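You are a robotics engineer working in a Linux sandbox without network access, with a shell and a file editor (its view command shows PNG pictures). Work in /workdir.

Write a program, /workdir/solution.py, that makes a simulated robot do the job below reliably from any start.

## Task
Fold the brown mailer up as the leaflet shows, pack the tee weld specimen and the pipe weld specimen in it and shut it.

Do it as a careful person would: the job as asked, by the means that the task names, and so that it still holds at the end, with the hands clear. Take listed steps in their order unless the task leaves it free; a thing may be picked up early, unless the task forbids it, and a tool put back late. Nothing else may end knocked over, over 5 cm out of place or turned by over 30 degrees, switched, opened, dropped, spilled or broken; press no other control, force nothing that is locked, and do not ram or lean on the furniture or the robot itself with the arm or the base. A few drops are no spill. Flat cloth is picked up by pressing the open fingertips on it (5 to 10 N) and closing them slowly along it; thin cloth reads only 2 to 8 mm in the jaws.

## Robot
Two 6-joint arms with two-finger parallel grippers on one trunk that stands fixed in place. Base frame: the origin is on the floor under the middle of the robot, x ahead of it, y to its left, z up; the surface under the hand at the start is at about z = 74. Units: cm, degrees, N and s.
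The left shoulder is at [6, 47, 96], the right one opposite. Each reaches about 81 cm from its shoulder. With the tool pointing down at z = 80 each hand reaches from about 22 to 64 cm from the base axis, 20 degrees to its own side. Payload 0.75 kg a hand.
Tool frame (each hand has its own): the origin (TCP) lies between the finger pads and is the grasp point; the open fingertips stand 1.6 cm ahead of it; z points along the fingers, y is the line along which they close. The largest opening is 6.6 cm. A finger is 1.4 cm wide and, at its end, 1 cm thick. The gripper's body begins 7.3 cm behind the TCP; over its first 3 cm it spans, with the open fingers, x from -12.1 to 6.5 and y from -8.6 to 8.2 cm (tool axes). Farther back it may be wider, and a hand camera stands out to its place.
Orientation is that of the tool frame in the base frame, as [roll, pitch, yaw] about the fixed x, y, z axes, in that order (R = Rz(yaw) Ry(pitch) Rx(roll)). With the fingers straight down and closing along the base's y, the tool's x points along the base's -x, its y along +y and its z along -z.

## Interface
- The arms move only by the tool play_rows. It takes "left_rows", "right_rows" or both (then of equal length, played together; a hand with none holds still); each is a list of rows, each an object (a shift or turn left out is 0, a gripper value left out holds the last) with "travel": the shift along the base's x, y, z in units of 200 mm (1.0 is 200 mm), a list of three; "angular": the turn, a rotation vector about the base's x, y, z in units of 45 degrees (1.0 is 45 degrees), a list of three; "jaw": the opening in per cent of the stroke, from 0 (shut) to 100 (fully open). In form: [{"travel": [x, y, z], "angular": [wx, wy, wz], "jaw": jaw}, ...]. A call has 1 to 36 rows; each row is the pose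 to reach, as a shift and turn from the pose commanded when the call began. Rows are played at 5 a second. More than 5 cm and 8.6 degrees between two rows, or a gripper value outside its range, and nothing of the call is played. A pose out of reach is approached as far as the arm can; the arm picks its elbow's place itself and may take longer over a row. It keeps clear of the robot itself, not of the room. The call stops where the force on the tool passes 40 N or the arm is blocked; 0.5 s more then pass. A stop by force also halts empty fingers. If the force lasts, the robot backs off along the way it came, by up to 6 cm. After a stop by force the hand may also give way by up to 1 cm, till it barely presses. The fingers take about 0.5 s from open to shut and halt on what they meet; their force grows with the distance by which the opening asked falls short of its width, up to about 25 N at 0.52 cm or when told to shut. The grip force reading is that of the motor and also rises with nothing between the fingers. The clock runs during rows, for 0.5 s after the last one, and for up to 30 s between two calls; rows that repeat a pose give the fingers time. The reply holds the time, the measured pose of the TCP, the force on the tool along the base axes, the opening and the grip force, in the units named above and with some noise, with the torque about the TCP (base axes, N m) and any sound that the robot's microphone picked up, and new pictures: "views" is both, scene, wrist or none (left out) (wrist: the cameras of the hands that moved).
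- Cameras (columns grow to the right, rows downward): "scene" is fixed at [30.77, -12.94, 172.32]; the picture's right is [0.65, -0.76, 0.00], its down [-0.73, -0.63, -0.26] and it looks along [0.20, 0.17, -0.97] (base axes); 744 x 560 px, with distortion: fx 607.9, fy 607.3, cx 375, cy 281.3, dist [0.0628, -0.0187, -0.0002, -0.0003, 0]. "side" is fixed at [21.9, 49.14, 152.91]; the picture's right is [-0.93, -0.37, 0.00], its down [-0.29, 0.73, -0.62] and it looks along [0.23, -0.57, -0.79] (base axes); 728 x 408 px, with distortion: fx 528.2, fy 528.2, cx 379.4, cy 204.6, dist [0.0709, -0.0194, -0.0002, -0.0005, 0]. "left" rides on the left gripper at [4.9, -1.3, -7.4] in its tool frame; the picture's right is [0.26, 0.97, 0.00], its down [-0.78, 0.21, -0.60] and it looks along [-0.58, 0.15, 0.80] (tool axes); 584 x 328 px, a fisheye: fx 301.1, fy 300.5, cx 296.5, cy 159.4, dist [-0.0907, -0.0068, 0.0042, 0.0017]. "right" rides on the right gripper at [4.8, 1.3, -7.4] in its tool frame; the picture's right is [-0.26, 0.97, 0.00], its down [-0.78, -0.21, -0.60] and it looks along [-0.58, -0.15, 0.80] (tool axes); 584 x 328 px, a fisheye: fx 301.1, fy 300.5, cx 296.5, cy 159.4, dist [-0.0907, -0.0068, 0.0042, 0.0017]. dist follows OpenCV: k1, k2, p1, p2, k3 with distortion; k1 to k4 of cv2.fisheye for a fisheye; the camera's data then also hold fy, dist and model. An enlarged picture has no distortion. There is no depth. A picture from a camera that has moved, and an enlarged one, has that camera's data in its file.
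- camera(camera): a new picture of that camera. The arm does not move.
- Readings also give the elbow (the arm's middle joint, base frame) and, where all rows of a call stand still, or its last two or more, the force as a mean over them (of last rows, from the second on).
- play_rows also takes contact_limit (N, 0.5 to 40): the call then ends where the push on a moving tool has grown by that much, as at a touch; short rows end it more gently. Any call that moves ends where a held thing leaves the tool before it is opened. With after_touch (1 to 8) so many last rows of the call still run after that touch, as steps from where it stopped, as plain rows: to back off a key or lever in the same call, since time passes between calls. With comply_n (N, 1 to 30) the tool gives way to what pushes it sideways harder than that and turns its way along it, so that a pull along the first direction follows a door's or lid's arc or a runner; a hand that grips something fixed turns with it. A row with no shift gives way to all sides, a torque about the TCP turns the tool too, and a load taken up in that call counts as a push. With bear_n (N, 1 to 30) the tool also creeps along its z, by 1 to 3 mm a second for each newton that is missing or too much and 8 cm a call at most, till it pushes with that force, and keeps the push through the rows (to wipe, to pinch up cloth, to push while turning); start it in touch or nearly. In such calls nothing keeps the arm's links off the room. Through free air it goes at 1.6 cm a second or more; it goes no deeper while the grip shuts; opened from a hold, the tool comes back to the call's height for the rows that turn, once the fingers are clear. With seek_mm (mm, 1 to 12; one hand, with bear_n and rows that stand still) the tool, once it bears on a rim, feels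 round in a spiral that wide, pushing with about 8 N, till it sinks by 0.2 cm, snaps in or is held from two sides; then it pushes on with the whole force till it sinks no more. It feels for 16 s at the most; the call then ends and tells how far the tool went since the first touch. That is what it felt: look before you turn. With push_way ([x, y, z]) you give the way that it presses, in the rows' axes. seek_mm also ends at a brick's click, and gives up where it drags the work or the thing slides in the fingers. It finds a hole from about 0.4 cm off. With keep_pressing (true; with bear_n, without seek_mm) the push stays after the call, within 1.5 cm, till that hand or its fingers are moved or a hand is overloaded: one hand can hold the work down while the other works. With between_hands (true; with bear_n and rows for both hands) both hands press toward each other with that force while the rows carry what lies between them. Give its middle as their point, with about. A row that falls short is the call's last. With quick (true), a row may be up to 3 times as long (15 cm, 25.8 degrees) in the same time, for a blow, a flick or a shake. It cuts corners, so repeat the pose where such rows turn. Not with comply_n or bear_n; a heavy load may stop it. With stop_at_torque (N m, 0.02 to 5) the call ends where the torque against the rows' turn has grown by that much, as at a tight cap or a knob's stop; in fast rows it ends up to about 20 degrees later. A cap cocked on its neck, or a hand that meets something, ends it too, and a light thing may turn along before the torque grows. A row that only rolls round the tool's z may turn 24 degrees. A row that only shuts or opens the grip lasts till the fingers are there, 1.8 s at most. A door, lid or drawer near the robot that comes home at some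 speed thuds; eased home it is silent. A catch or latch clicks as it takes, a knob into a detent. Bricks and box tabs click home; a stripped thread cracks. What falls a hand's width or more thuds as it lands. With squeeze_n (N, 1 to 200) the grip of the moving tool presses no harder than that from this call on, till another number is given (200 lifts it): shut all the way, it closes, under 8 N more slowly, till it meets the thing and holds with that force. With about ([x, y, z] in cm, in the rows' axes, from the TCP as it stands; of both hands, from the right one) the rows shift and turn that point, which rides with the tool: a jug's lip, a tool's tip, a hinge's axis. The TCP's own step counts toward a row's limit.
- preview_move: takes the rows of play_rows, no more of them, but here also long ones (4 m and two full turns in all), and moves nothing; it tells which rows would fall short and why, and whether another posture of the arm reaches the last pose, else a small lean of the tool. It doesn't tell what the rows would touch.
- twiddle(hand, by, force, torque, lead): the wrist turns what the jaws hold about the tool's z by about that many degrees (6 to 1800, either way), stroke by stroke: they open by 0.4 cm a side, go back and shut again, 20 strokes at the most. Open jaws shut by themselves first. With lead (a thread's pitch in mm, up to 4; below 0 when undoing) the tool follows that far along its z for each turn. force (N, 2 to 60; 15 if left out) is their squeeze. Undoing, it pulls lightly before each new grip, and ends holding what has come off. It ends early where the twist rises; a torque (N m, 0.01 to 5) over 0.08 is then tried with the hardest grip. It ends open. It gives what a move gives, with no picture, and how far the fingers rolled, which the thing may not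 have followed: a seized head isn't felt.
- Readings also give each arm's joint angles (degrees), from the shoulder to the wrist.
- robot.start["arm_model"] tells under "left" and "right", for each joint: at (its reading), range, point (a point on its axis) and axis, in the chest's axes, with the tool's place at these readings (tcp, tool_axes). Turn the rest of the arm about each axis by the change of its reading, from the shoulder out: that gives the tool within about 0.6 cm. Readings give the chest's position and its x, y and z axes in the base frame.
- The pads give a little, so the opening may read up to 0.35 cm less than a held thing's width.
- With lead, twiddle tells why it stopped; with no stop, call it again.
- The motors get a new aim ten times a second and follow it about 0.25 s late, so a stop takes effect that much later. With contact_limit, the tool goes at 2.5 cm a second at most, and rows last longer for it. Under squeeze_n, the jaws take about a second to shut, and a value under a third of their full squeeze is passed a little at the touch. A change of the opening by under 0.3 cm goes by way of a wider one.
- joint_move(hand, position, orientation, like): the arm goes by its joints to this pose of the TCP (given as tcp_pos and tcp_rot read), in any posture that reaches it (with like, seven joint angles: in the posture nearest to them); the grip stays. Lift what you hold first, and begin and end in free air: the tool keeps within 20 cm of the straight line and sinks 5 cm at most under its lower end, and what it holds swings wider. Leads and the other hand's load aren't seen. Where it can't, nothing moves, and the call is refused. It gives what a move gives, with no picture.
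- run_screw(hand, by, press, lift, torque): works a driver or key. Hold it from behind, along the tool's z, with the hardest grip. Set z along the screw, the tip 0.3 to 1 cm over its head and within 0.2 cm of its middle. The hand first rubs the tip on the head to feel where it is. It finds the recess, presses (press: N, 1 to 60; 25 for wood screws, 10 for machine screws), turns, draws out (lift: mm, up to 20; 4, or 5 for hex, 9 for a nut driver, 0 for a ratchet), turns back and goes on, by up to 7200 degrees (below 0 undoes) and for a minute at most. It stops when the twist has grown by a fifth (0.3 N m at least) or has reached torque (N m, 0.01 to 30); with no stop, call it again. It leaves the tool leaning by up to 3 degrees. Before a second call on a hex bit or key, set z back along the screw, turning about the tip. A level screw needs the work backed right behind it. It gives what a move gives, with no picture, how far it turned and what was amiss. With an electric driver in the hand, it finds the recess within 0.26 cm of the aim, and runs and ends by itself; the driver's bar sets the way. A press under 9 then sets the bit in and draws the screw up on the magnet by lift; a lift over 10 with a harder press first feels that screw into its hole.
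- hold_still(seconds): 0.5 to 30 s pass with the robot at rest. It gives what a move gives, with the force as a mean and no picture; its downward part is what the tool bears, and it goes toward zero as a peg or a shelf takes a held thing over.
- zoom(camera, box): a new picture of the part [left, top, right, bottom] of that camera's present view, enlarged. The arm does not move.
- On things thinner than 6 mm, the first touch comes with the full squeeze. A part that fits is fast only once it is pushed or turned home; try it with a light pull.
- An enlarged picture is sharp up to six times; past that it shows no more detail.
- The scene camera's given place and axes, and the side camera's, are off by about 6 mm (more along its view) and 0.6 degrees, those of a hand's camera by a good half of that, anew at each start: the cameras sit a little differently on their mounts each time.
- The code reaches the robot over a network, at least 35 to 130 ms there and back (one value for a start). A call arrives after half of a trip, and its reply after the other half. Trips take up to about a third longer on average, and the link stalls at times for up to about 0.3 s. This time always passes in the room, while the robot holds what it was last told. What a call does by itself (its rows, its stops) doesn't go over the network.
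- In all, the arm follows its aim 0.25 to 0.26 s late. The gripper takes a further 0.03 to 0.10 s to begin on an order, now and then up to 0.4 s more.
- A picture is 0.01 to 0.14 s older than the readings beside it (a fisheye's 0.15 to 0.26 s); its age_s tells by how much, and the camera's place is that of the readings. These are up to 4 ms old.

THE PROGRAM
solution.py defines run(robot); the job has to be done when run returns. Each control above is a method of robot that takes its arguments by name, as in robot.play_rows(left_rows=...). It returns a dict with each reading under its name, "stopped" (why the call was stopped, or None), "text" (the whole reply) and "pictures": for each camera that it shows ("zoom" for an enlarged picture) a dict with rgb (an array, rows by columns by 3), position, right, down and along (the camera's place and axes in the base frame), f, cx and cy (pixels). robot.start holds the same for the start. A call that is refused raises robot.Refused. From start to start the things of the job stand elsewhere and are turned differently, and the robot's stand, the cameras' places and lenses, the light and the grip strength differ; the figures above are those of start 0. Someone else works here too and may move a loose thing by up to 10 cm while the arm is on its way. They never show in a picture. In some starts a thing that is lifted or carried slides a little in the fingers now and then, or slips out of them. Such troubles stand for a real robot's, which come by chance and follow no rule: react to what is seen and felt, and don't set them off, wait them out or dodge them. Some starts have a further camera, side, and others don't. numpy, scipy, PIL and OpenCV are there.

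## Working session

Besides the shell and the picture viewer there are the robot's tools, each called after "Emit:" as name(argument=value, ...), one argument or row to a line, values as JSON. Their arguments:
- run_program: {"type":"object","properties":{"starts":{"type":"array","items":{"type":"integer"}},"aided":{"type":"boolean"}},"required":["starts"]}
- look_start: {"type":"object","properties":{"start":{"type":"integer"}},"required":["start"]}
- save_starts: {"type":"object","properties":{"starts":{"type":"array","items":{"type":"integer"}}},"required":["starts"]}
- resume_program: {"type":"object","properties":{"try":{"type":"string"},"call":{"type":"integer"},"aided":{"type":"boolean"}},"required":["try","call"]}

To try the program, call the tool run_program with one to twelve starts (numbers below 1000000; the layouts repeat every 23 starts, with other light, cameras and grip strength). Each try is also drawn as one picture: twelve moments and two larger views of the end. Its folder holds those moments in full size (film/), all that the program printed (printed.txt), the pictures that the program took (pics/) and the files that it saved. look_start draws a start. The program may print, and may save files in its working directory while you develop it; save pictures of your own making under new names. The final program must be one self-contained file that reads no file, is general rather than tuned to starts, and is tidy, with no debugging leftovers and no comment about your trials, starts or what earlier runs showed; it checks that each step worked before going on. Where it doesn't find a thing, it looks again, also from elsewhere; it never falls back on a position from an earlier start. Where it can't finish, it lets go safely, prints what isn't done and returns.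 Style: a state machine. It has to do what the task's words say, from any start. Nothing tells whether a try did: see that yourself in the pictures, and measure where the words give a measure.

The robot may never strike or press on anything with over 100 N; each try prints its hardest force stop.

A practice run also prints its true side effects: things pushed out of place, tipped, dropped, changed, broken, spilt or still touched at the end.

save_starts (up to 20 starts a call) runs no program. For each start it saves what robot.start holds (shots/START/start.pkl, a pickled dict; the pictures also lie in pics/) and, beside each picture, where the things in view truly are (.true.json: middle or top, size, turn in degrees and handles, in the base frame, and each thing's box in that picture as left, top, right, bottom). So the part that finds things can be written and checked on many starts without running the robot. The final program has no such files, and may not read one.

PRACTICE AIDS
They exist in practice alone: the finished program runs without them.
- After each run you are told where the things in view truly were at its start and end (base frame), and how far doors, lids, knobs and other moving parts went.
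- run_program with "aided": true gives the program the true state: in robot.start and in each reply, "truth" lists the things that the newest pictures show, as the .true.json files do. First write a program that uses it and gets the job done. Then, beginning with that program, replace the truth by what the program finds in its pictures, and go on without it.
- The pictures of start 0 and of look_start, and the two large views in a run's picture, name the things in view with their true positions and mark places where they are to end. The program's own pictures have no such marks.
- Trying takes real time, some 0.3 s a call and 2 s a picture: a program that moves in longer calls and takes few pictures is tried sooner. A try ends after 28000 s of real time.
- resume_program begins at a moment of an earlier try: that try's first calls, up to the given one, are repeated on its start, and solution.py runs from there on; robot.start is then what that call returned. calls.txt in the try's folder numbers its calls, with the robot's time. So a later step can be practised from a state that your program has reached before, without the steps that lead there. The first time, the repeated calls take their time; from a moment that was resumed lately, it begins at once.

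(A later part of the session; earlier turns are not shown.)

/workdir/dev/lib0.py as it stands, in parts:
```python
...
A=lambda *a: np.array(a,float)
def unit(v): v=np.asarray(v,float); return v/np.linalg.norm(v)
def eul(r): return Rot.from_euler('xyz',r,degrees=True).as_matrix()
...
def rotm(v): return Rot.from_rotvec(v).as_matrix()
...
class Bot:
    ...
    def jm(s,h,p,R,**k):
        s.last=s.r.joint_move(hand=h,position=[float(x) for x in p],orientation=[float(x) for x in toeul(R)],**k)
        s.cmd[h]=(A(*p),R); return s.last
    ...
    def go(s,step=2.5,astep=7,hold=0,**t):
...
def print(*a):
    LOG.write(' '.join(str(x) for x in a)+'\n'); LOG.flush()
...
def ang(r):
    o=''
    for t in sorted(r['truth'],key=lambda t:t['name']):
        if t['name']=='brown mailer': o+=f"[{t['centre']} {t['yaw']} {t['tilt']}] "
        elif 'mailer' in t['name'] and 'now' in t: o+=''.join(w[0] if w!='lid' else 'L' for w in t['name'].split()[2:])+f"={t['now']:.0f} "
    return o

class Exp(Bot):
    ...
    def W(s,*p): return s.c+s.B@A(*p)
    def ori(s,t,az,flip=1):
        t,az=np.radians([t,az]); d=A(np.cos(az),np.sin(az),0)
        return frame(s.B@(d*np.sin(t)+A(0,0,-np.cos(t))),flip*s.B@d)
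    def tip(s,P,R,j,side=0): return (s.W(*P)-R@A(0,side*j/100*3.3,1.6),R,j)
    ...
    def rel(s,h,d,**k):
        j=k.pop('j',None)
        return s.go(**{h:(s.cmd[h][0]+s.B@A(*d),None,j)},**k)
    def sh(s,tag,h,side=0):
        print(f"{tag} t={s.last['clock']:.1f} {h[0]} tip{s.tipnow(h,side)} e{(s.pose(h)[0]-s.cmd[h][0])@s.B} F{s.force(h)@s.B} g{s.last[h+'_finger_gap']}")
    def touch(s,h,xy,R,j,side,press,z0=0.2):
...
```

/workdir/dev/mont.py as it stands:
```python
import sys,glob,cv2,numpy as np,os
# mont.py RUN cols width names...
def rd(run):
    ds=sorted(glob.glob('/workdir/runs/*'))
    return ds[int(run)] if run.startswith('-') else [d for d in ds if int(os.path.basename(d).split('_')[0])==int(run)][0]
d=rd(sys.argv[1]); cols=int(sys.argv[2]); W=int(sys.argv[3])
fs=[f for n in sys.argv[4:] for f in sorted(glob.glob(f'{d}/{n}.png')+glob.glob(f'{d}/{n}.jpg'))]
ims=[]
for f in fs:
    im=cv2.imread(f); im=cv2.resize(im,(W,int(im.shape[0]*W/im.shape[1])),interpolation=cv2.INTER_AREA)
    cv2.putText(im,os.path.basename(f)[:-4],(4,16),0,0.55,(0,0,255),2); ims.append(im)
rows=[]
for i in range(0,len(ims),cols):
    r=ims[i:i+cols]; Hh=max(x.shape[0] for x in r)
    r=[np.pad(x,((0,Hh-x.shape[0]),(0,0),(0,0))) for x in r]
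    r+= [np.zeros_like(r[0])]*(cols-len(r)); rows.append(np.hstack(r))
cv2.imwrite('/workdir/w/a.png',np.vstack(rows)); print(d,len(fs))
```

```bash
cd /workdir; d=$(ls -d runs/* | tail -1); cat $d/log.txt; rm $d/pics/000*; python3 dev/mont.py -1 4 400  'pics/*_right' 
```

```text
---- -3 jaw
touch t=13.2 r tip[22.77  2.35  0.03] e[ 0.1  -0.16  0.4 ] F[ 2.76 -2.55  7.7 ] g0.01
push t=16.0 r tip[22.84  2.46  0.04] e[ 1.62 -0.01  0.5 ] F[11.38 -7.2  14.2 ] g3.0
    t=16.0 l tip[-4.36 -0.11  0.16] e[-0.36 -0.11  0.68] F[-5.77 -3.9  10.7 ] g2.65
c [[35.9, 0.2, 74.1] -89.0 0] bw=0 fw=0 lbe=0 lfe=0 liw=-0 low=0 lwt=-0 rbe=-0 rfe=0 riw=-0 row=0 rwt=-0 
up t=18.1 r tip[22.76  2.56  0.28] e[ 2.21  0.05 -0.74] F[ 8.67 -1.95 -4.5 ] g3.18
u [[36.0, 0.2, 74.1] -89.0 0] bw=0 fw=0 lbe=0 lfe=0 liw=-0 low=0 lwt=-0 rbe=0 rfe=0 riw=0 row=1 rwt=0 
up t=20.1 r tip[22.59  2.58  1.56] e[ 2.41  0.08 -0.95] F[ 8.61  0.45 -7.1 ] g3.14
u [[36.0, 0.2, 74.1] -89.0 0] bw=0 fw=0 lbe=0 lfe=0 liw=-0 low=0 lwt=-0 rbe=0 rfe=0 riw=6 row=1 rwt=6 
r [[35.9, 0.3, 74.2] -89.0 0] bw=0 fw=0 lbe=0 lfe=0 liw=-0 low=0 lwt=-0 rbe=0 rfe=0 riw=0 row=0 rwt=0 
---- 3 arm
touch t=32.2 r tip[22.83  2.38  0.05] e[ 0.14 -0.13  0.3 ] F[-0.58  1.21  5.1 ] g0.0
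push t=34.0 r tip[22.61  2.24  0.05] e[ 1.5  -0.25  0.3 ] F[ 13.18 -12.93  10.8 ] g0.0
    t=34.0 l tip[-4.21 -0.1   0.17] e[-0.22 -0.12  0.68] F[-6.47 -3.79 10.  ] g2.64
c [[36.0, 0.2, 74.1] -89.0 0] bw=0 fw=0 lbe=0 lfe=0 liw=-0 low=0 lwt=-0 rbe=-0 rfe=0 riw=0 row=0 rwt=0 
up t=36.1 r tip[22.53  2.41  0.38] e[ 2.   -0.06 -0.87] F[ 6.69 -0.72 -6.7 ] g0.0
u [[36.0, 0.3, 74.1] -88.0 0] bw=0 fw=0 lbe=0 lfe=0 liw=-0 low=0 lwt=-0 rbe=-0 rfe=0 riw=0 row=2 rwt=0 
up t=38.1 r tip[22.37  2.45  1.74] e[ 2.23 -0.01 -1.01] F[ 7.61  0.27 -7.2 ] g0.0
u [[36.1, 0.3, 74.1] -88.0 0] bw=0 fw=0 lbe=0 lfe=0 liw=-0 low=0 lwt=-0 rbe=-0 rfe=0 riw=6 row=3 rwt=6 
r [[36.0, 0.3, 74.2] -88.0 0] bw=0 fw=0 lbe=0 lfe=0 liw=-0 low=0 lwt=-0 rbe=0 rfe=0 riw=0 row=-0 rwt=0 
---- 12 arm
touch t=50.4 r tip[22.82  2.36  0.15] e[ 0.13 -0.15  0.31] F[ 1.38 -0.55  5.6 ] g0.0
push t=52.2 r tip[22.    2.2   0.17] e[ 0.9  -0.3   0.33] F[  9.51 -11.34   7.8 ] g0.0
    t=52.2 l tip[-4.19 -0.04  0.17] e[-0.2  -0.05  0.69] F[-5.23 -3.52  9.2 ] g2.67
c [[36.0, 0.3, 74.1] -88.0 0] bw=0 fw=0 lbe=0 lfe=0 liw=-0 low=0 lwt=-0 rbe=-0 rfe=0 riw=0 row=0 rwt=-0 
up t=54.2 r tip[21.15  1.8   0.55] e[ 0.63 -0.67 -0.78] F[ 0.09 -0.3  -7.7 ] g0.0
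u [[36.0, 0.3, 74.1] -88.0 0] bw=0 fw=0 lbe=0 lfe=0 liw=-0 low=0 lwt=-0 rbe=-0 rfe=0 riw=-0 row=0 rwt=-0 
up t=56.3 r tip[20.67  1.77  2.09] e[ 0.56 -0.7  -0.74] F[ 0.   0.  -7.4] g0.0
u [[36.1, 0.3, 74.1] -88.0 0] bw=0 fw=0 lbe=0 lfe=0 liw=-0 low=0 lwt=-0 rbe=-0 rfe=0 riw=-0 row=0 rwt=-0 
r [[36.0, 0.3, 74.2] -88.0 0] bw=0 fw=0 lbe=0 lfe=0 liw=-0 low=0 lwt=-0 L=-0 rbe=-0 riw=-0 row=0 rwt=-0 
/workdir/runs/012_start0 12
```

View /workdir/w/a.png

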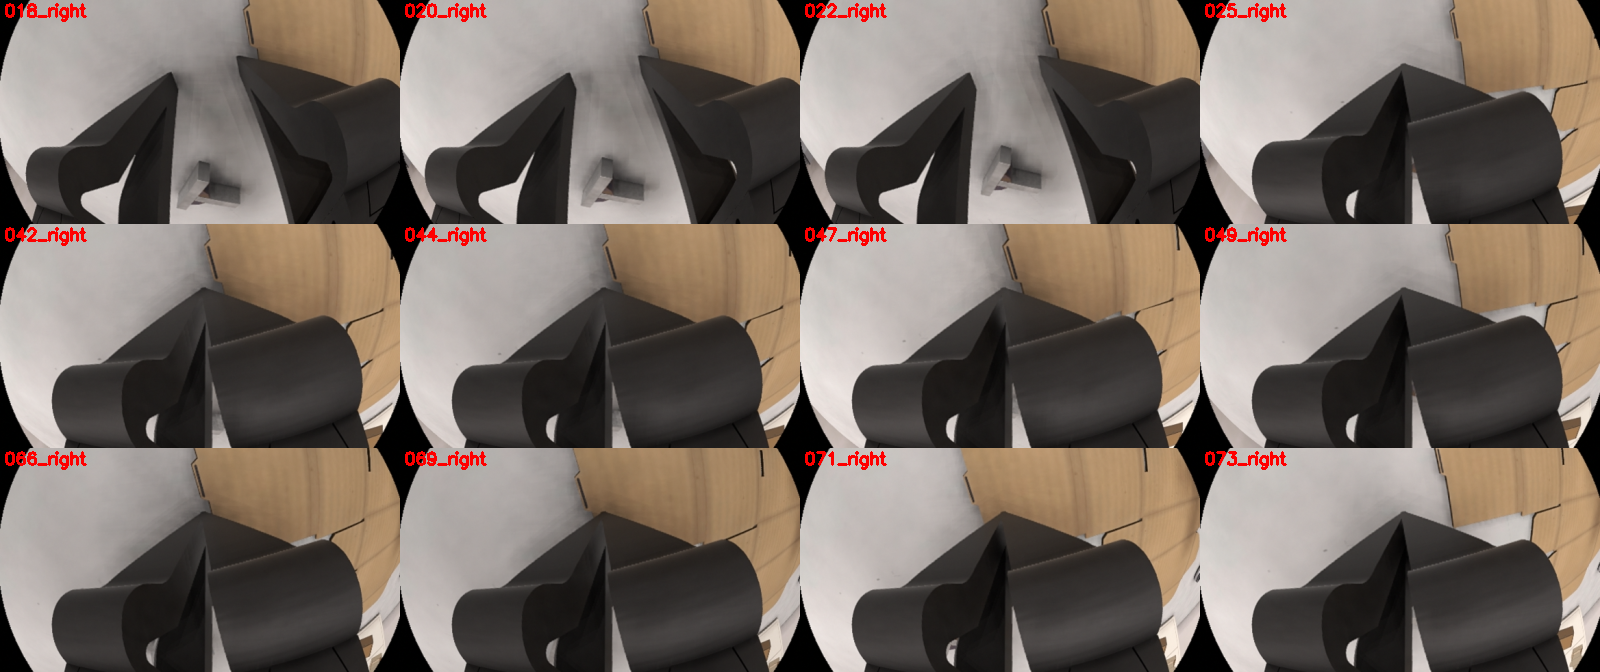

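```bash
cd /workdir; cat > dev/e2.py <<'E'
def run(robot):
    b=Exp(robot)
    RL=b.ori(0,0,-1)
    def look(tag,z=False):
        r=robot.camera(camera='right'); print(tag,ang(r))
    RR=b.ori(-5,180)
    b.go(left=b.tip((-7,0,3),RL,40),right=b.tip((23,2.5,4),RR,0,-1),hold=2)
    b.touch('left',(-7,0),RL,40,0,0.7)
    b.touch('right',(22.9,2.5),RR,0,1,0.3); b.sh('touch','right',1)
    b.rel('right',(-1.4,0,0),step=0.3)
    def to(x,z,tag,step=0.4):
        b.go(step=step,right=b.tip((x,2.5,z),RR,0)); b.sh(tag,'right'); look('     ')
    for x,z in ((21,2),(20.5,3.5),(19,5),(17.5,5.3),(15.5,4.5)):
        to(x,z,'fold')
    to(23,4.5,'release',1)
    robot.hold_still(seconds=5); look('after 5 s')
    to(23,2.5,'down',1)
    for x,z in ((17,2.5),(15.5,4),(13,4)): to(x,z,'fold',0.8)
    to(13,2,'fold');to(12,1,'fold')
    to(12,7,'release',1)
    robot.hold_still(seconds=5); look('after 5 s')
E
cat dev/lib0.py dev/e2.py > solution.py
```

```text
(no output)
```

Emit:
run_program(
  starts=[0],
  aided=true,
)

```text
start 0: the program ran to its end; ended at 48 s after 43 calls; force stops 0; side effects: lab box is still touched; lab box left side is still touched; picture: runs/013_start0/film.png
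truly, at the start (base frame, cm): brown mailer middle [35.8, 0.3, 74.1], turned -89.0 degrees; tee weld specimen middle [47.6, -25.2, 74.8], turned -33.0 degrees; brown mailer inside top [36.2, 0.3, 74.3], turned -89.0 degrees; pipe weld specimen middle [61.1, 22.3, 74.8], turned 99.0 degrees; brown mailer right wall top middle [36.1, -15.3, 74.1], turned to -0.0 degrees (shut 90.0, open 0.0); brown mailer right outer wall middle [36.1, -12.0, 74.1], turned to -0.0 degrees (shut 90.0, open 0.0); brown mailer right front ear middle [28.1, -11.1, 74.1], turned to -0.0 degrees (shut 90.0, open 0.0); brown mailer right inner wall middle [36.2, -18.5, 74.1], turned to 0.0 degrees (shut 90.0, open 0.0); brown mailer left wall top middle [35.5, 15.8, 74.1], turned to -0.0 degrees (shut 90.0, open 0.0); brown mailer left outer wall middle [35.6, 12.6, 74.1], turned to -0.0 degrees (shut 90.0, open 0.0); brown mailer right back ear middle [44.0, -10.8, 74.1], turned to 0.0 degrees (shut 90.0, open 0.0); brown mailer left front ear middle [27.7, 11.3, 74.1], turned to -0.0 degrees (shut 90.0, open 0.0); brown mailer left inner wall middle [35.5, 19.0, 74.1], turned to -0.0 degrees (shut 90.0, open 0.0); brown mailer front wall middle [27.8, 0.1, 74.1], turned to -0.0 degrees (shut 90.0, open 0.0); brown mailer left back ear middle [43.6, 11.7, 74.1], turned to 0.0 degrees (shut 90.0, open 0.0); brown mailer back wall middle [44.0, 0.4, 74.1], turned to -0.0 degrees (shut 90.0, open 0.0)
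truly, at the end (base frame, cm): brown mailer middle [36.2, 0.2, 74.1], turned -88.0 degrees; tee weld specimen middle [47.6, -25.2, 74.8], turned -33.0 degrees; brown mailer inside top [36.6, 0.2, 74.3], turned -88.0 degrees; pipe weld specimen middle [61.1, 22.3, 74.8], turned 99.0 degrees; brown mailer left outer wall middle [35.8, 12.5, 74.2], turned to 0.0 degrees (shut 90.0, open 0.0); brown mailer right inner wall middle [36.8, -15.8, 77.3], turned to 81.2 degrees (shut 90.0, open 0.0); brown mailer right outer wall middle [36.6, -12.1, 74.3], turned to 2.4 degrees (shut 90.0, open 0.0); brown mailer right wall top middle [36.7, -15.4, 74.4], turned to 4.4 degrees (shut 90.0, open 0.0); brown mailer left wall top middle [35.7, 15.8, 74.2], turned to -0.0 degrees (shut 90.0, open 0.0); brown mailer left front ear middle [27.9, 11.1, 74.2], turned to 0.0 degrees (shut 90.0, open 0.0); brown mailer left back ear middle [43.8, 11.7, 74.2], turned to 0.0 degrees (shut 90.0, open 0.0); brown mailer right back ear middle [44.5, -10.8, 74.2], turned to -0.0 degrees (shut 90.0, open 0.0); brown mailer front wall middle [28.1, -0.1, 74.2], turned to 0.0 degrees (shut 90.0, open 0.0); brown mailer back wall middle [44.3, 0.5, 74.2], turned to 0.0 degrees (shut 90.0, open 0.0); brown mailer left inner wall middle [35.6, 18.9, 74.2], turned to -0.0 degrees (shut 90.0, open 0.0); brown mailer right front ear middle [28.6, -11.3, 74.2], turned to -0.0 degrees (shut 90.0, open 0.0)
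truly, parts that move: brown mailer right wall top turns from 90 (shut) to 0 (open) degrees: -0 at the start, -0 to 16.8 on the way, 4.4 at the end; brown mailer right outer wall turns from 90 (shut) to 0 (open) degrees: -0 at the start, -0.2 to 12.4 on the way, 2.4 at the end; brown mailer right front ear turns from 90 (shut) to 0 (open) degrees: -0 at the start, -0 to -0 on the way, -0 at the end; brown mailer right inner wall turns from 90 (shut) to 0 (open) degrees: 0 at the start, 0 to 154.5 on the way, 81.2 at the end; brown mailer left wall top turns from 90 (shut) to 0 (open) degrees: -0 at the start, -0 to -0 on the way, -0 at the end; brown mailer left outer wall turns from 90 (shut) to 0 (open) degrees: -0 at the start, -0 to -0 on the way, 0 at the end; brown mailer right back ear turns from 90 (shut) to 0 (open) degrees: 0 at the start, 0 to 0 on the way, -0 at the end; brown mailer left front ear turns from 90 (shut) to 0 (open) degrees: -0 at the start, -0 to -0 on the way, 0 at the end
```

```bash
cd /workdir; d=$(ls -d runs/* | tail -1); cat $d/log.txt | sed 's/bw=.*riw/riw/'; rm $d/pics/000*; python3 dev/mont.py -1 5 330  'pics/*_right' 
```

```text
touch t=13.2 r tip[22.91  2.35  0.08] e[ 0.03 -0.16  0.3 ] F[-0.4  -0.09  3.3 ] g0.01
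fold t=16.5 r tip[22.73  2.33  1.09] e[ 1.7  -0.13 -0.91] F[ 4.63  1.62 -7.1 ] g0.01
      [[35.9, 0.1, 74.1] -89.0 0] riw=2 row=2 rwt=2 
fold t=18.0 r tip[22.37  2.38  2.5 ] e[ 1.84 -0.08 -1.  ] F[ 6.13  1.69 -6.7 ] g0.01
      [[35.9, 0.1, 74.1] -89.0 0] riw=7 row=4 rwt=8 
fold t=19.8 r tip[21.19  2.75  4.18] e[ 2.14  0.28 -0.82] F[ 8.88 -1.36 -2.6 ] g0.01
      [[36.1, 0.2, 74.1] -88.0 0] riw=26 row=-0 rwt=16 
fold t=21.2 r tip[18.99  2.98  5.48] e[1.47 0.48 0.18] F[ 8.15 -2.84  7.8 ] g0.01
      [[36.2, 0.3, 74.1] -88.0 0] riw=64 row=-0 rwt=5 
fold t=23.1 r tip[16.14  2.55  4.84] e[0.65 0.04 0.34] F[ 8.87 -7.46  2.5 ] g0.01
      [[36.2, 0.3, 74.1] -88.0 0] riw=90 row=-0 rwt=12 
release t=25.3 r tip[23.13  2.03  3.98] e[ 0.13 -0.44 -0.52] F[-6.76  7.82 -4.6 ] g0.01
      [[36.2, 0.2, 74.1] -88.0 0] riw=44 row=1 rwt=4 
after 5 s [[36.2, 0.2, 74.1] -88.0 0] riw=44 row=1 rwt=4 
down t=32.0 r tip[22.95  2.31  3.05] e[-0.03 -0.2   0.56] F[-1.27  1.82  3.8 ] g0.01
      [[36.2, 0.2, 74.1] -88.0 0] riw=44 row=1 rwt=4 
fold t=34.3 r tip[17.61  2.63  2.96] e[0.62 0.12 0.46] F[ 8.1  -5.74  4.7 ] g0.01
      [[36.2, 0.2, 74.1] -88.0 0] riw=81 row=-0 rwt=6 
fold t=35.5 r tip[16.46  2.56  4.08] e[0.96 0.06 0.08] F[ 9.38 -6.76  1.  ] g0.01
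      [[36.2, 0.2, 74.1] -88.0 0] riw=82 row=9 rwt=11 
fold t=37.0 r tip[13.95  2.66  4.18] e[0.95 0.16 0.18] F[10.67 -7.59  2.5 ] g0.01
      [[36.2, 0.2, 74.1] -88.0 0] riw=118 row=12 rwt=13 
fold t=38.6 r tip[13.66  2.63  2.25] e[0.66 0.12 0.25] F[ 6.24 -3.31  4.4 ] g0.01
      [[36.2, 0.2, 74.1] -88.0 0] riw=141 row=1 rwt=13 
fold t=40.1 r tip[13.04  2.62  1.23] e[1.03 0.13 0.23] F[11.36 -8.    5.1 ] g0.01
      [[36.2, 0.2, 74.1] -88.0 0] riw=154 row=-0 rwt=17 
release t=41.9 r tip[12.72  2.1   5.7 ] e[ 0.69 -0.38 -1.3 ] F[-0.29  0.71 -6.7 ] g0.01
      [[36.2, 0.2, 74.1] -88.0 0] riw=114 row=2 rwt=6 
after 5 s [[36.2, 0.2, 74.1] -88.0 0] riw=81 row=2 rwt=4 
/workdir/runs/013_start0 15
```

View /workdir/w/a.png

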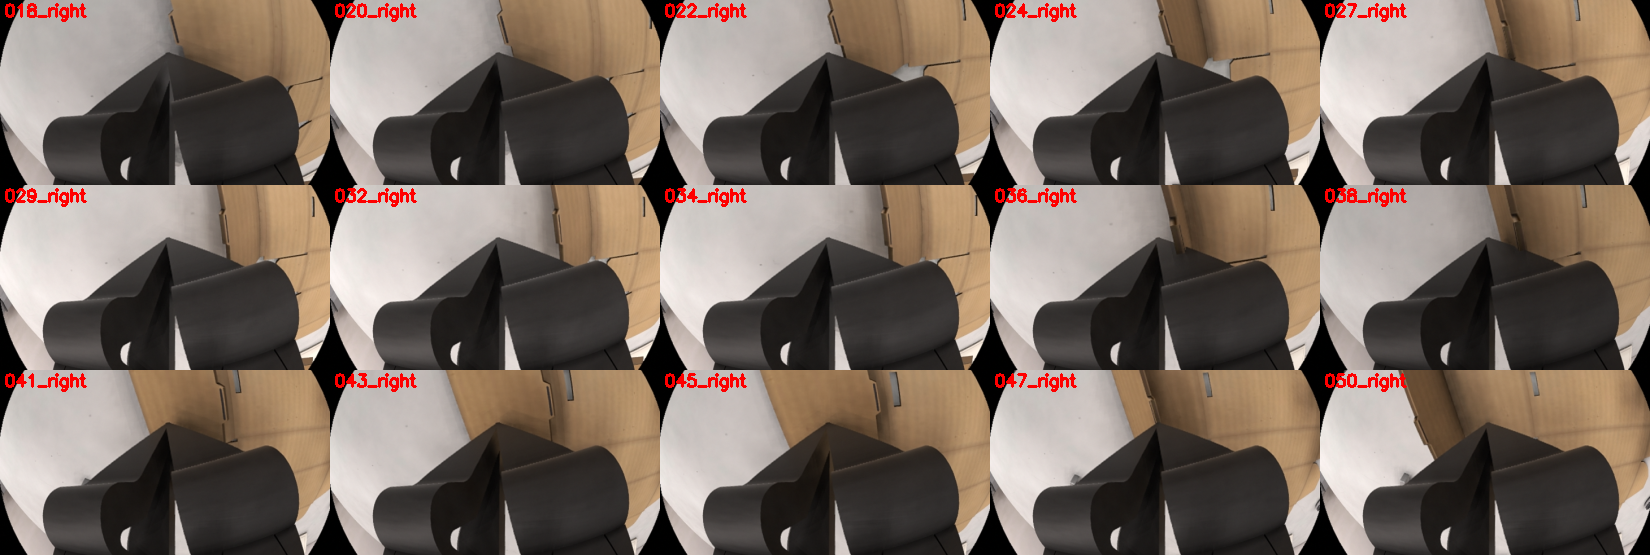

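```bash
cd /workdir
cat > dev/e3.py <<'E'
def run(robot):
    b=Exp(robot); rng=np.random.default_rng(1); D=[]
    cam={'left':A(-0.58,0.15,0.80),'right':A(-0.58,-0.15,0.80)}
    for h,sg in (('left',1),('right',-1)):
        o='right' if h=='left' else 'left'
        b.jm(o,(35,-sg*45,100),eul((180,0,180)))
        b.jm(h,(35,sg*14,100),eul((180,0,180)))
        for i in range(14):
            while True:
                yaw=rng.uniform(-100,100) if i>2 else 0; tl=rng.uniform(0,45) if i>0 else 0; az=rng.uniform(-180,180)
                R=rotm(np.radians(tl)*A(np.cos(np.radians(az)),np.sin(np.radians(az)),0))@rotm(A(0,0,np.radians(yaw)))@eul((180,0,180))
                d=R@unit(cam[h])
                if d[2]>-0.6 or R[1,2]*sg>0.25 or R[0,2]<-0.3: continue
                hgt=rng.uniform(18,26)
                c=b.W(rng.uniform(-5,5),rng.uniform(0,8),0)-d*hgt/-d[2]
                p=c-R@A(4.9,0,-7.4)
                if p[0]>27 and p[2]>80 and p[0]<48 and c[0]>24: break
            b.go(step=4,astep=8,hold=1,views='wrist',**{h:(p,R,100)})
            D.append((h,b.last,b.cmd[h]))
    pickle.dump((robot.start,D),open('data.pkl','wb'))
E
cat dev/lib0.py dev/e3.py > solution.py
```

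```text
(no output)
```

Emit:
run_program(
  starts=[0,14,23],
  aided=true,
)

```text
start 0: the program ran to its end; ended at 71 s after 32 calls; force stops 0; side effects: none; picture: runs/014_start0/film.png
truly, at the start (base frame, cm): brown mailer middle [35.8, 0.3, 74.1], turned -89.0 degrees; tee weld specimen middle [47.6, -25.2, 74.8], turned -33.0 degrees; brown mailer inside top [36.2, 0.3, 74.3], turned -89.0 degrees; pipe weld specimen middle [61.1, 22.3, 74.8], turned 99.0 degrees; brown mailer right wall top middle [36.1, -15.3, 74.1], turned to -0.0 degrees (shut 90.0, open 0.0); brown mailer right outer wall middle [36.1, -12.0, 74.1], turned to -0.0 degrees (shut 90.0, open 0.0); brown mailer right front ear middle [28.1, -11.1, 74.1], turned to -0.0 degrees (shut 90.0, open 0.0); brown mailer right inner wall middle [36.2, -18.5, 74.1], turned to 0.0 degrees (shut 90.0, open 0.0); brown mailer left wall top middle [35.5, 15.8, 74.1], turned to -0.0 degrees (shut 90.0, open 0.0); brown mailer left outer wall middle [35.6, 12.6, 74.1], turned to -0.0 degrees (shut 90.0, open 0.0); brown mailer right back ear middle [44.0, -10.8, 74.1], turned to 0.0 degrees (shut 90.0, open 0.0); brown mailer left front ear middle [27.7, 11.3, 74.1], turned to -0.0 degrees (shut 90.0, open 0.0); brown mailer left inner wall middle [35.5, 19.0, 74.1], turned to -0.0 degrees (shut 90.0, open 0.0); brown mailer front wall middle [27.8, 0.1, 74.1], turned to -0.0 degrees (shut 90.0, open 0.0); brown mailer left back ear middle [43.6, 11.7, 74.1], turned to 0.0 degrees (shut 90.0, open 0.0); brown mailer back wall middle [44.0, 0.4, 74.1], turned to -0.0 degrees (shut 90.0, open 0.0)
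truly, at the end (base frame, cm): brown mailer middle [35.8, 0.3, 74.1], turned -89.0 degrees; tee weld specimen middle [47.6, -25.2, 74.8], turned -33.0 degrees; brown mailer inside top [36.2, 0.3, 74.3], turned -89.0 degrees; pipe weld specimen middle [61.1, 22.3, 74.8], turned 99.0 degrees; brown mailer left back ear middle [43.6, 11.7, 74.1], turned to 0.0 degrees (shut 90.0, open 0.0); brown mailer back wall middle [44.0, 0.4, 74.1], turned to -0.0 degrees (shut 90.0, open 0.0); brown mailer left lid wing middle [51.7, 10.9, 74.1], turned to 0.0 degrees (shut 90.0, open 0.0); brown mailer left outer wall middle [35.6, 12.6, 74.1], turned to -0.0 degrees (shut 90.0, open 0.0); brown mailer lid middle [51.9, 0.6, 74.1], turned to -0.0 degrees (shut 90.0, open 0.0); brown mailer left wall top middle [35.5, 15.8, 74.1], turned to -0.0 degrees (shut 90.0, open 0.0); brown mailer left inner wall middle [35.5, 19.0, 74.1], turned to -0.0 degrees (shut 90.0, open 0.0); brown mailer tuck flap middle [59.5, 0.7, 74.1], turned to -0.0 degrees (shut 90.0, open 0.0); brown mailer left front ear middle [27.7, 11.3, 74.1], turned to -0.0 degrees (shut 90.0, open 0.0); brown mailer front wall middle [27.8, 0.1, 74.1], turned to -0.0 degrees (shut 90.0, open 0.0); brown mailer right back ear middle [44.0, -10.8, 74.1], turned to 0.0 degrees (shut 90.0, open 0.0); brown mailer right lid wing middle [52.1, -9.8, 74.1], turned to 0.0 degrees (shut 90.0, open 0.0)
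truly, parts that move: brown mailer right wall top turns from 90 (shut) to 0 (open) degrees: -0 at the start, -0 to -0 on the way, -0 at the end; brown mailer right outer wall turns from 90 (shut) to 0 (open) degrees: -0 at the start, -0 to -0 on the way, -0 at the end; brown mailer right front ear turns from 90 (shut) to 0 (open) degrees: -0 at the start, -0 to -0 on the way, -0 at the end; brown mailer right inner wall turns from 90 (shut) to 0 (open) degrees: 0 at the start, 0 to 0 on the way, 0 at the end; brown mailer left wall top turns from 90 (shut) to 0 (open) degrees: -0 at the start, -0 to -0 on the way, -0 at the end; brown mailer left outer wall turns from 90 (shut) to 0 (open) degrees: -0 at the start, -0 to -0 on the way, -0 at the end; brown mailer right back ear turns from 90 (shut) to 0 (open) degrees: 0 at the start, 0 to 0 on the way, 0 at the end; brown mailer left front ear turns from 90 (shut) to 0 (open) degrees: -0 at the start, -0 to -0 on the way, -0 at the end

start 14: the program ran to its end; ended at 72 s after 32 calls; force stops 0; side effects: none; picture: runs/014_start14/film.png
truly, at the start (base frame, cm): brown mailer middle [36.5, -0.2, 74.1], turned -88.0 degrees; tee weld specimen middle [54.1, -17.2, 74.8], turned -37.0 degrees; brown mailer inside top [36.9, -0.1, 74.3], turned -88.0 degrees; pipe weld specimen middle [53.1, 17.1, 74.8], turned 166.0 degrees; brown mailer left outer wall middle [36.0, 12.1, 74.1], turned to -0.0 degrees (shut 90.0, open 0.0); brown mailer left wall top middle [35.9, 15.4, 74.1], turned to -0.0 degrees (shut 90.0, open 0.0); brown mailer left back ear middle [44.0, 11.4, 74.1], turned to 0.0 degrees (shut 90.0, open 0.0); brown mailer left inner wall middle [35.8, 18.6, 74.1],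 turned to -0.0 degrees (shut 90.0, open 0.0); brown mailer left front ear middle [28.1, 10.8, 74.1], turned to -0.0 degrees (shut 90.0, open 0.0); brown mailer left lid wing middle [52.2, 10.8, 74.1], turned to 0.0 degrees (shut 90.0, open 0.0); brown mailer back wall middle [44.6, 0.2, 74.1], turned to -0.0 degrees (shut 90.0, open 0.0); brown mailer front wall middle [28.5, -0.5, 74.1], turned to -0.0 degrees (shut 90.0, open 0.0); brown mailer right front ear middle [29.0, -11.7, 74.1], turned to -0.0 degrees (shut 90.0, open 0.0); brown mailer right wall top middle [37.1, -15.7, 74.1], turned to -0.0 degrees (shut 90.0, open 0.0); brown mailer right inner wall middle [37.3, -18.9, 74.1], turned to -0.0 degrees (shut 90.0, open 0.0); brown mailer lid middle [52.6, 0.5, 74.1], turned to -0.0 degrees (shut 90.0, open 0.0)
truly, at the end (base frame, cm): brown mailer middle [36.5, -0.2, 74.1], turned -88.0 degrees; tee weld specimen middle [54.1, -17.2, 74.8], turned -37.0 degrees; brown mailer inside top [36.9, -0.1, 74.3], turned -88.0 degrees; pipe weld specimen middle [53.1, 17.1, 74.8], turned 166.0 degrees; brown mailer left back ear middle [44.0, 11.4, 74.1], turned to 0.0 degrees (shut 90.0, open 0.0); brown mailer back wall middle [44.6, 0.2, 74.1], turned to -0.0 degrees (shut 90.0, open 0.0); brown mailer left lid wing middle [52.2, 10.8, 74.1], turned to 0.0 degrees (shut 90.0, open 0.0); brown mailer lid middle [52.6, 0.5, 74.1], turned to -0.0 degrees (shut 90.0, open 0.0); brown mailer left outer wall middle [36.0, 12.1, 74.1], turned to -0.0 degrees (shut 90.0, open 0.0); brown mailer left wall top middle [35.9, 15.4, 74.1], turned to -0.0 degrees (shut 90.0, open 0.0); brown mailer left inner wall middle [35.8, 18.6, 74.1], turned to -0.0 degrees (shut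 90.0, open 0.0); brown mailer tuck flap middle [60.1, 0.8, 74.1], turned to -0.0 degrees (shut 90.0, open 0.0); brown mailer left front ear middle [28.1, 10.8, 74.1], turned to -0.0 degrees (shut 90.0, open 0.0); brown mailer right back ear middle [44.9, -11.1, 74.1], turned to 0.0 degrees (shut 90.0, open 0.0); brown mailer front wall middle [28.5, -0.5, 74.1], turned to -0.0 degrees (shut 90.0, open 0.0); brown mailer right lid wing middle [53.0, -9.9, 74.1], turned to 0.0 degrees (shut 90.0, open 0.0)
truly, parts that move: brown mailer left outer wall turns from 90 (shut) to 0 (open) degrees: -0 at the start, -0 to -0 on the way, -0 at the end; brown mailer left wall top turns from 90 (shut) to 0 (open) degrees: -0 at the start, -0 to -0 on the way, -0 at the end; brown mailer left back ear turns from 90 (shut) to 0 (open) degrees: 0 at the start, 0 to 0 on the way, 0 at the end; brown mailer left inner wall turns from 90 (shut) to 0 (open) degrees: -0 at the start, -0 to -0 on the way, -0 at the end; brown mailer left front ear turns from 90 (shut) to 0 (open) degrees: -0 at the start, -0 to -0 on the way, -0 at the end; brown mailer left lid wing turns from 90 (shut) to 0 (open) degrees: 0 at the start, 0 to 0 on the way, 0 at the end; brown mailer back wall turns from 90 (shut) to 0 (open) degrees: -0 at the start, -0 to -0 on the way, -0 at the end; brown mailer front wall turns from 90 (shut) to 0 (open) degrees: -0 at the start, -0 to -0 on the way, -0 at the end

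start 23: the program ran to its end; ended at 75 s after 32 calls; force stops 0; side effects: none; picture: runs/014_start23/film.png
truly, at the start (base frame, cm): brown mailer middle [35.8, 0.3, 74.1], turned -89.0 degrees; tee weld specimen middle [47.6, -25.2, 74.8], turned -33.0 degrees; brown mailer inside top [36.2, 0.3, 74.3], turned -89.0 degrees; pipe weld specimen middle [61.1, 22.3, 74.8], turned 99.0 degrees; brown mailer right wall top middle [36.1, -15.3, 74.1], turned to -0.0 degrees (shut 90.0, open 0.0); brown mailer right outer wall middle [36.1, -12.0, 74.1], turned to -0.0 degrees (shut 90.0, open 0.0); brown mailer right inner wall middle [36.2, -18.5, 74.1], turned to 0.0 degrees (shut 90.0, open 0.0); brown mailer right back ear middle [44.0, -10.8, 74.1], turned to 0.0 degrees (shut 90.0, open 0.0); brown mailer right front ear middle [28.1, -11.1, 74.1], turned to -0.0 degrees (shut 90.0, open 0.0); brown mailer right lid wing middle [52.1, -9.8, 74.1], turned to 0.0 degrees (shut 90.0, open 0.0); brown mailer back wall middle [44.0, 0.4, 74.1], turned to -0.0 degrees (shut 90.0, open 0.0); brown mailer front wall middle [27.8, 0.1, 74.1], turned to -0.0 degrees (shut 90.0, open 0.0); brown mailer lid middle [51.9, 0.6, 74.1], turned to -0.0 degrees (shut 90.0, open 0.0); brown mailer left wall top middle [35.5, 15.8, 74.1], turned to -0.0 degrees (shut 90.0, open 0.0); brown mailer left inner wall middle [35.5, 19.0, 74.1], turned to -0.0 degrees (shut 90.0, open 0.0); brown mailer left outer wall middle [35.6, 12.6, 74.1], turned to -0.0 degrees (shut 90.0, open 0.0)
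truly, at the end (base frame, cm): brown mailer middle [35.8, 0.3, 74.1], turned -89.0 degrees; tee weld specimen middle [47.6, -25.2, 74.8], turned -33.0 degrees; brown mailer inside top [36.2, 0.3, 74.3], turned -89.0 degrees; pipe weld specimen middle [61.1, 22.3, 74.8], turned 99.0 degrees; brown mailer back wall middle [44.0, 0.4, 74.1], turned to -0.0 degrees (shut 90.0, open 0.0); brown mailer right back ear middle [44.0, -10.8, 74.1], turned to 0.0 degrees (shut 90.0, open 0.0); brown mailer front wall middle [27.8, 0.1, 74.1], turned to -0.0 degrees (shut 90.0, open 0.0); brown mailer lid middle [51.9, 0.6, 74.1], turned to -0.0 degrees (shut 90.0, open 0.0); brown mailer right outer wall middle [36.1, -12.0, 74.1], turned to -0.0 degrees (shut 90.0, open 0.0); brown mailer left back ear middle [43.6, 11.7, 74.1], turned to 0.0 degrees (shut 90.0, open 0.0); brown mailer left outer wall middle [35.6, 12.6, 74.1], turned to -0.0 degrees (shut 90.0, open 0.0); brown mailer right wall top middle [36.1, -15.3, 74.1], turned to -0.0 degrees (shut 90.0, open 0.0); brown mailer right lid wing middle [52.1, -9.8, 74.1], turned to 0.0 degrees (shut 90.0, open 0.0); brown mailer right front ear middle [28.1, -11.1, 74.1], turned to -0.0 degrees (shut 90.0, open 0.0); brown mailer left lid wing middle [51.7, 10.9, 74.1], turned to 0.0 degrees (shut 90.0, open 0.0); brown mailer left wall top middle [35.5, 15.8, 74.1], turned to -0.0 degrees (shut 90.0, open 0.0)
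truly, parts that move: brown mailer right wall top turns from 90 (shut) to 0 (open) degrees: -0 at the start, -0 to -0 on the way, -0 at the end; brown mailer right outer wall turns from 90 (shut) to 0 (open) degrees: -0 at the start, -0 to -0 on the way, -0 at the end; brown mailer right inner wall turns from 90 (shut) to 0 (open) degrees: 0 at the start, 0 to 0 on the way, 0 at the end; brown mailer right back ear turns from 90 (shut) to 0 (open) degrees: 0 at the start, 0 to 0 on the way, 0 at the end; brown mailer right front ear turns from 90 (shut) to 0 (open) degrees: -0 at the start, -0 to -0 on the way, -0 at the end; brown mailer right lid wing turns from 90 (shut) to 0 (open) degrees: 0 at the start, 0 to 0 on the way, 0 at the end; brown mailer back wall turns from 90 (shut) to 0 (open) degrees: -0 at the start, -0 to -0 on the way, -0 at the end; brown mailer front wall turns from 90 (shut) to 0 (open) degrees: -0 at the start, -0 to -0 on the way, -0 at the end
```

```bash
cd /workdir; for d in $(ls -d runs/* | tail -3); do ls -la --time-style=full-iso $d | head -8; cat $d/log.txt; done
```

```text
total 20384
drwxr-xr-x  4 agent agent     4096 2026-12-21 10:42:02.874416844 +0000 .
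drwxr-xr-x 16 agent agent     4096 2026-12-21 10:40:52.058414404 +0000 ..
-rw-r--r--  1 agent agent      629 1970-01-01 00:00:00.000000000 +0000 calls.txt
-rw-r--r--  1 agent agent 19549310 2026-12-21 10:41:56.158416613 +0000 data.pkl
drwxr-xr-x  2 agent agent     4096 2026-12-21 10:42:02.858416844 +0000 film
-rw-r--r--  1 agent agent  1291623 1970-01-01 00:00:00.000000000 +0000 film.png
-rw-r--r--  1 agent agent        0 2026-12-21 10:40:53.246464490 +0000 log.txt
total 20344
drwxr-xr-x  4 agent agent     4096 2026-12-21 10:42:02.610416835 +0000 .
drwxr-xr-x 16 agent agent     4096 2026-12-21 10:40:52.058414404 +0000 ..
-rw-r--r--  1 agent agent      629 1970-01-01 00:00:00.000000000 +0000 calls.txt
-rw-r--r--  1 agent agent 19549384 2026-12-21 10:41:56.046416609 +0000 data.pkl
drwxr-xr-x  2 agent agent     4096 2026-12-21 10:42:02.590416835 +0000 film
-rw-r--r--  1 agent agent  1251274 1970-01-01 00:00:00.000000000 +0000 film.png
-rw-r--r--  1 agent agent        0 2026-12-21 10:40:53.078414439 +0000 log.txt
total 20364
drwxr-xr-x  4 agent agent     4096 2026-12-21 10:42:09.354417068 +0000 .
drwxr-xr-x 16 agent agent     4096 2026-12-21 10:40:52.058414404 +0000 ..
-rw-r--r--  1 agent agent      629 1970-01-01 00:00:00.000000000 +0000 calls.txt
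-rw-r--r--  1 agent agent 19549438 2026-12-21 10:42:02.402416828 +0000 data.pkl
drwxr-xr-x  2 agent agent     4096 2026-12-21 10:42:09.330417067 +0000 film
-rw-r--r--  1 agent agent  1270234 1970-01-01 00:00:00.000000000 +0000 film.png
-rw-r--r--  1 agent agent        0 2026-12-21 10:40:53.666414459 +0000 log.txt
```

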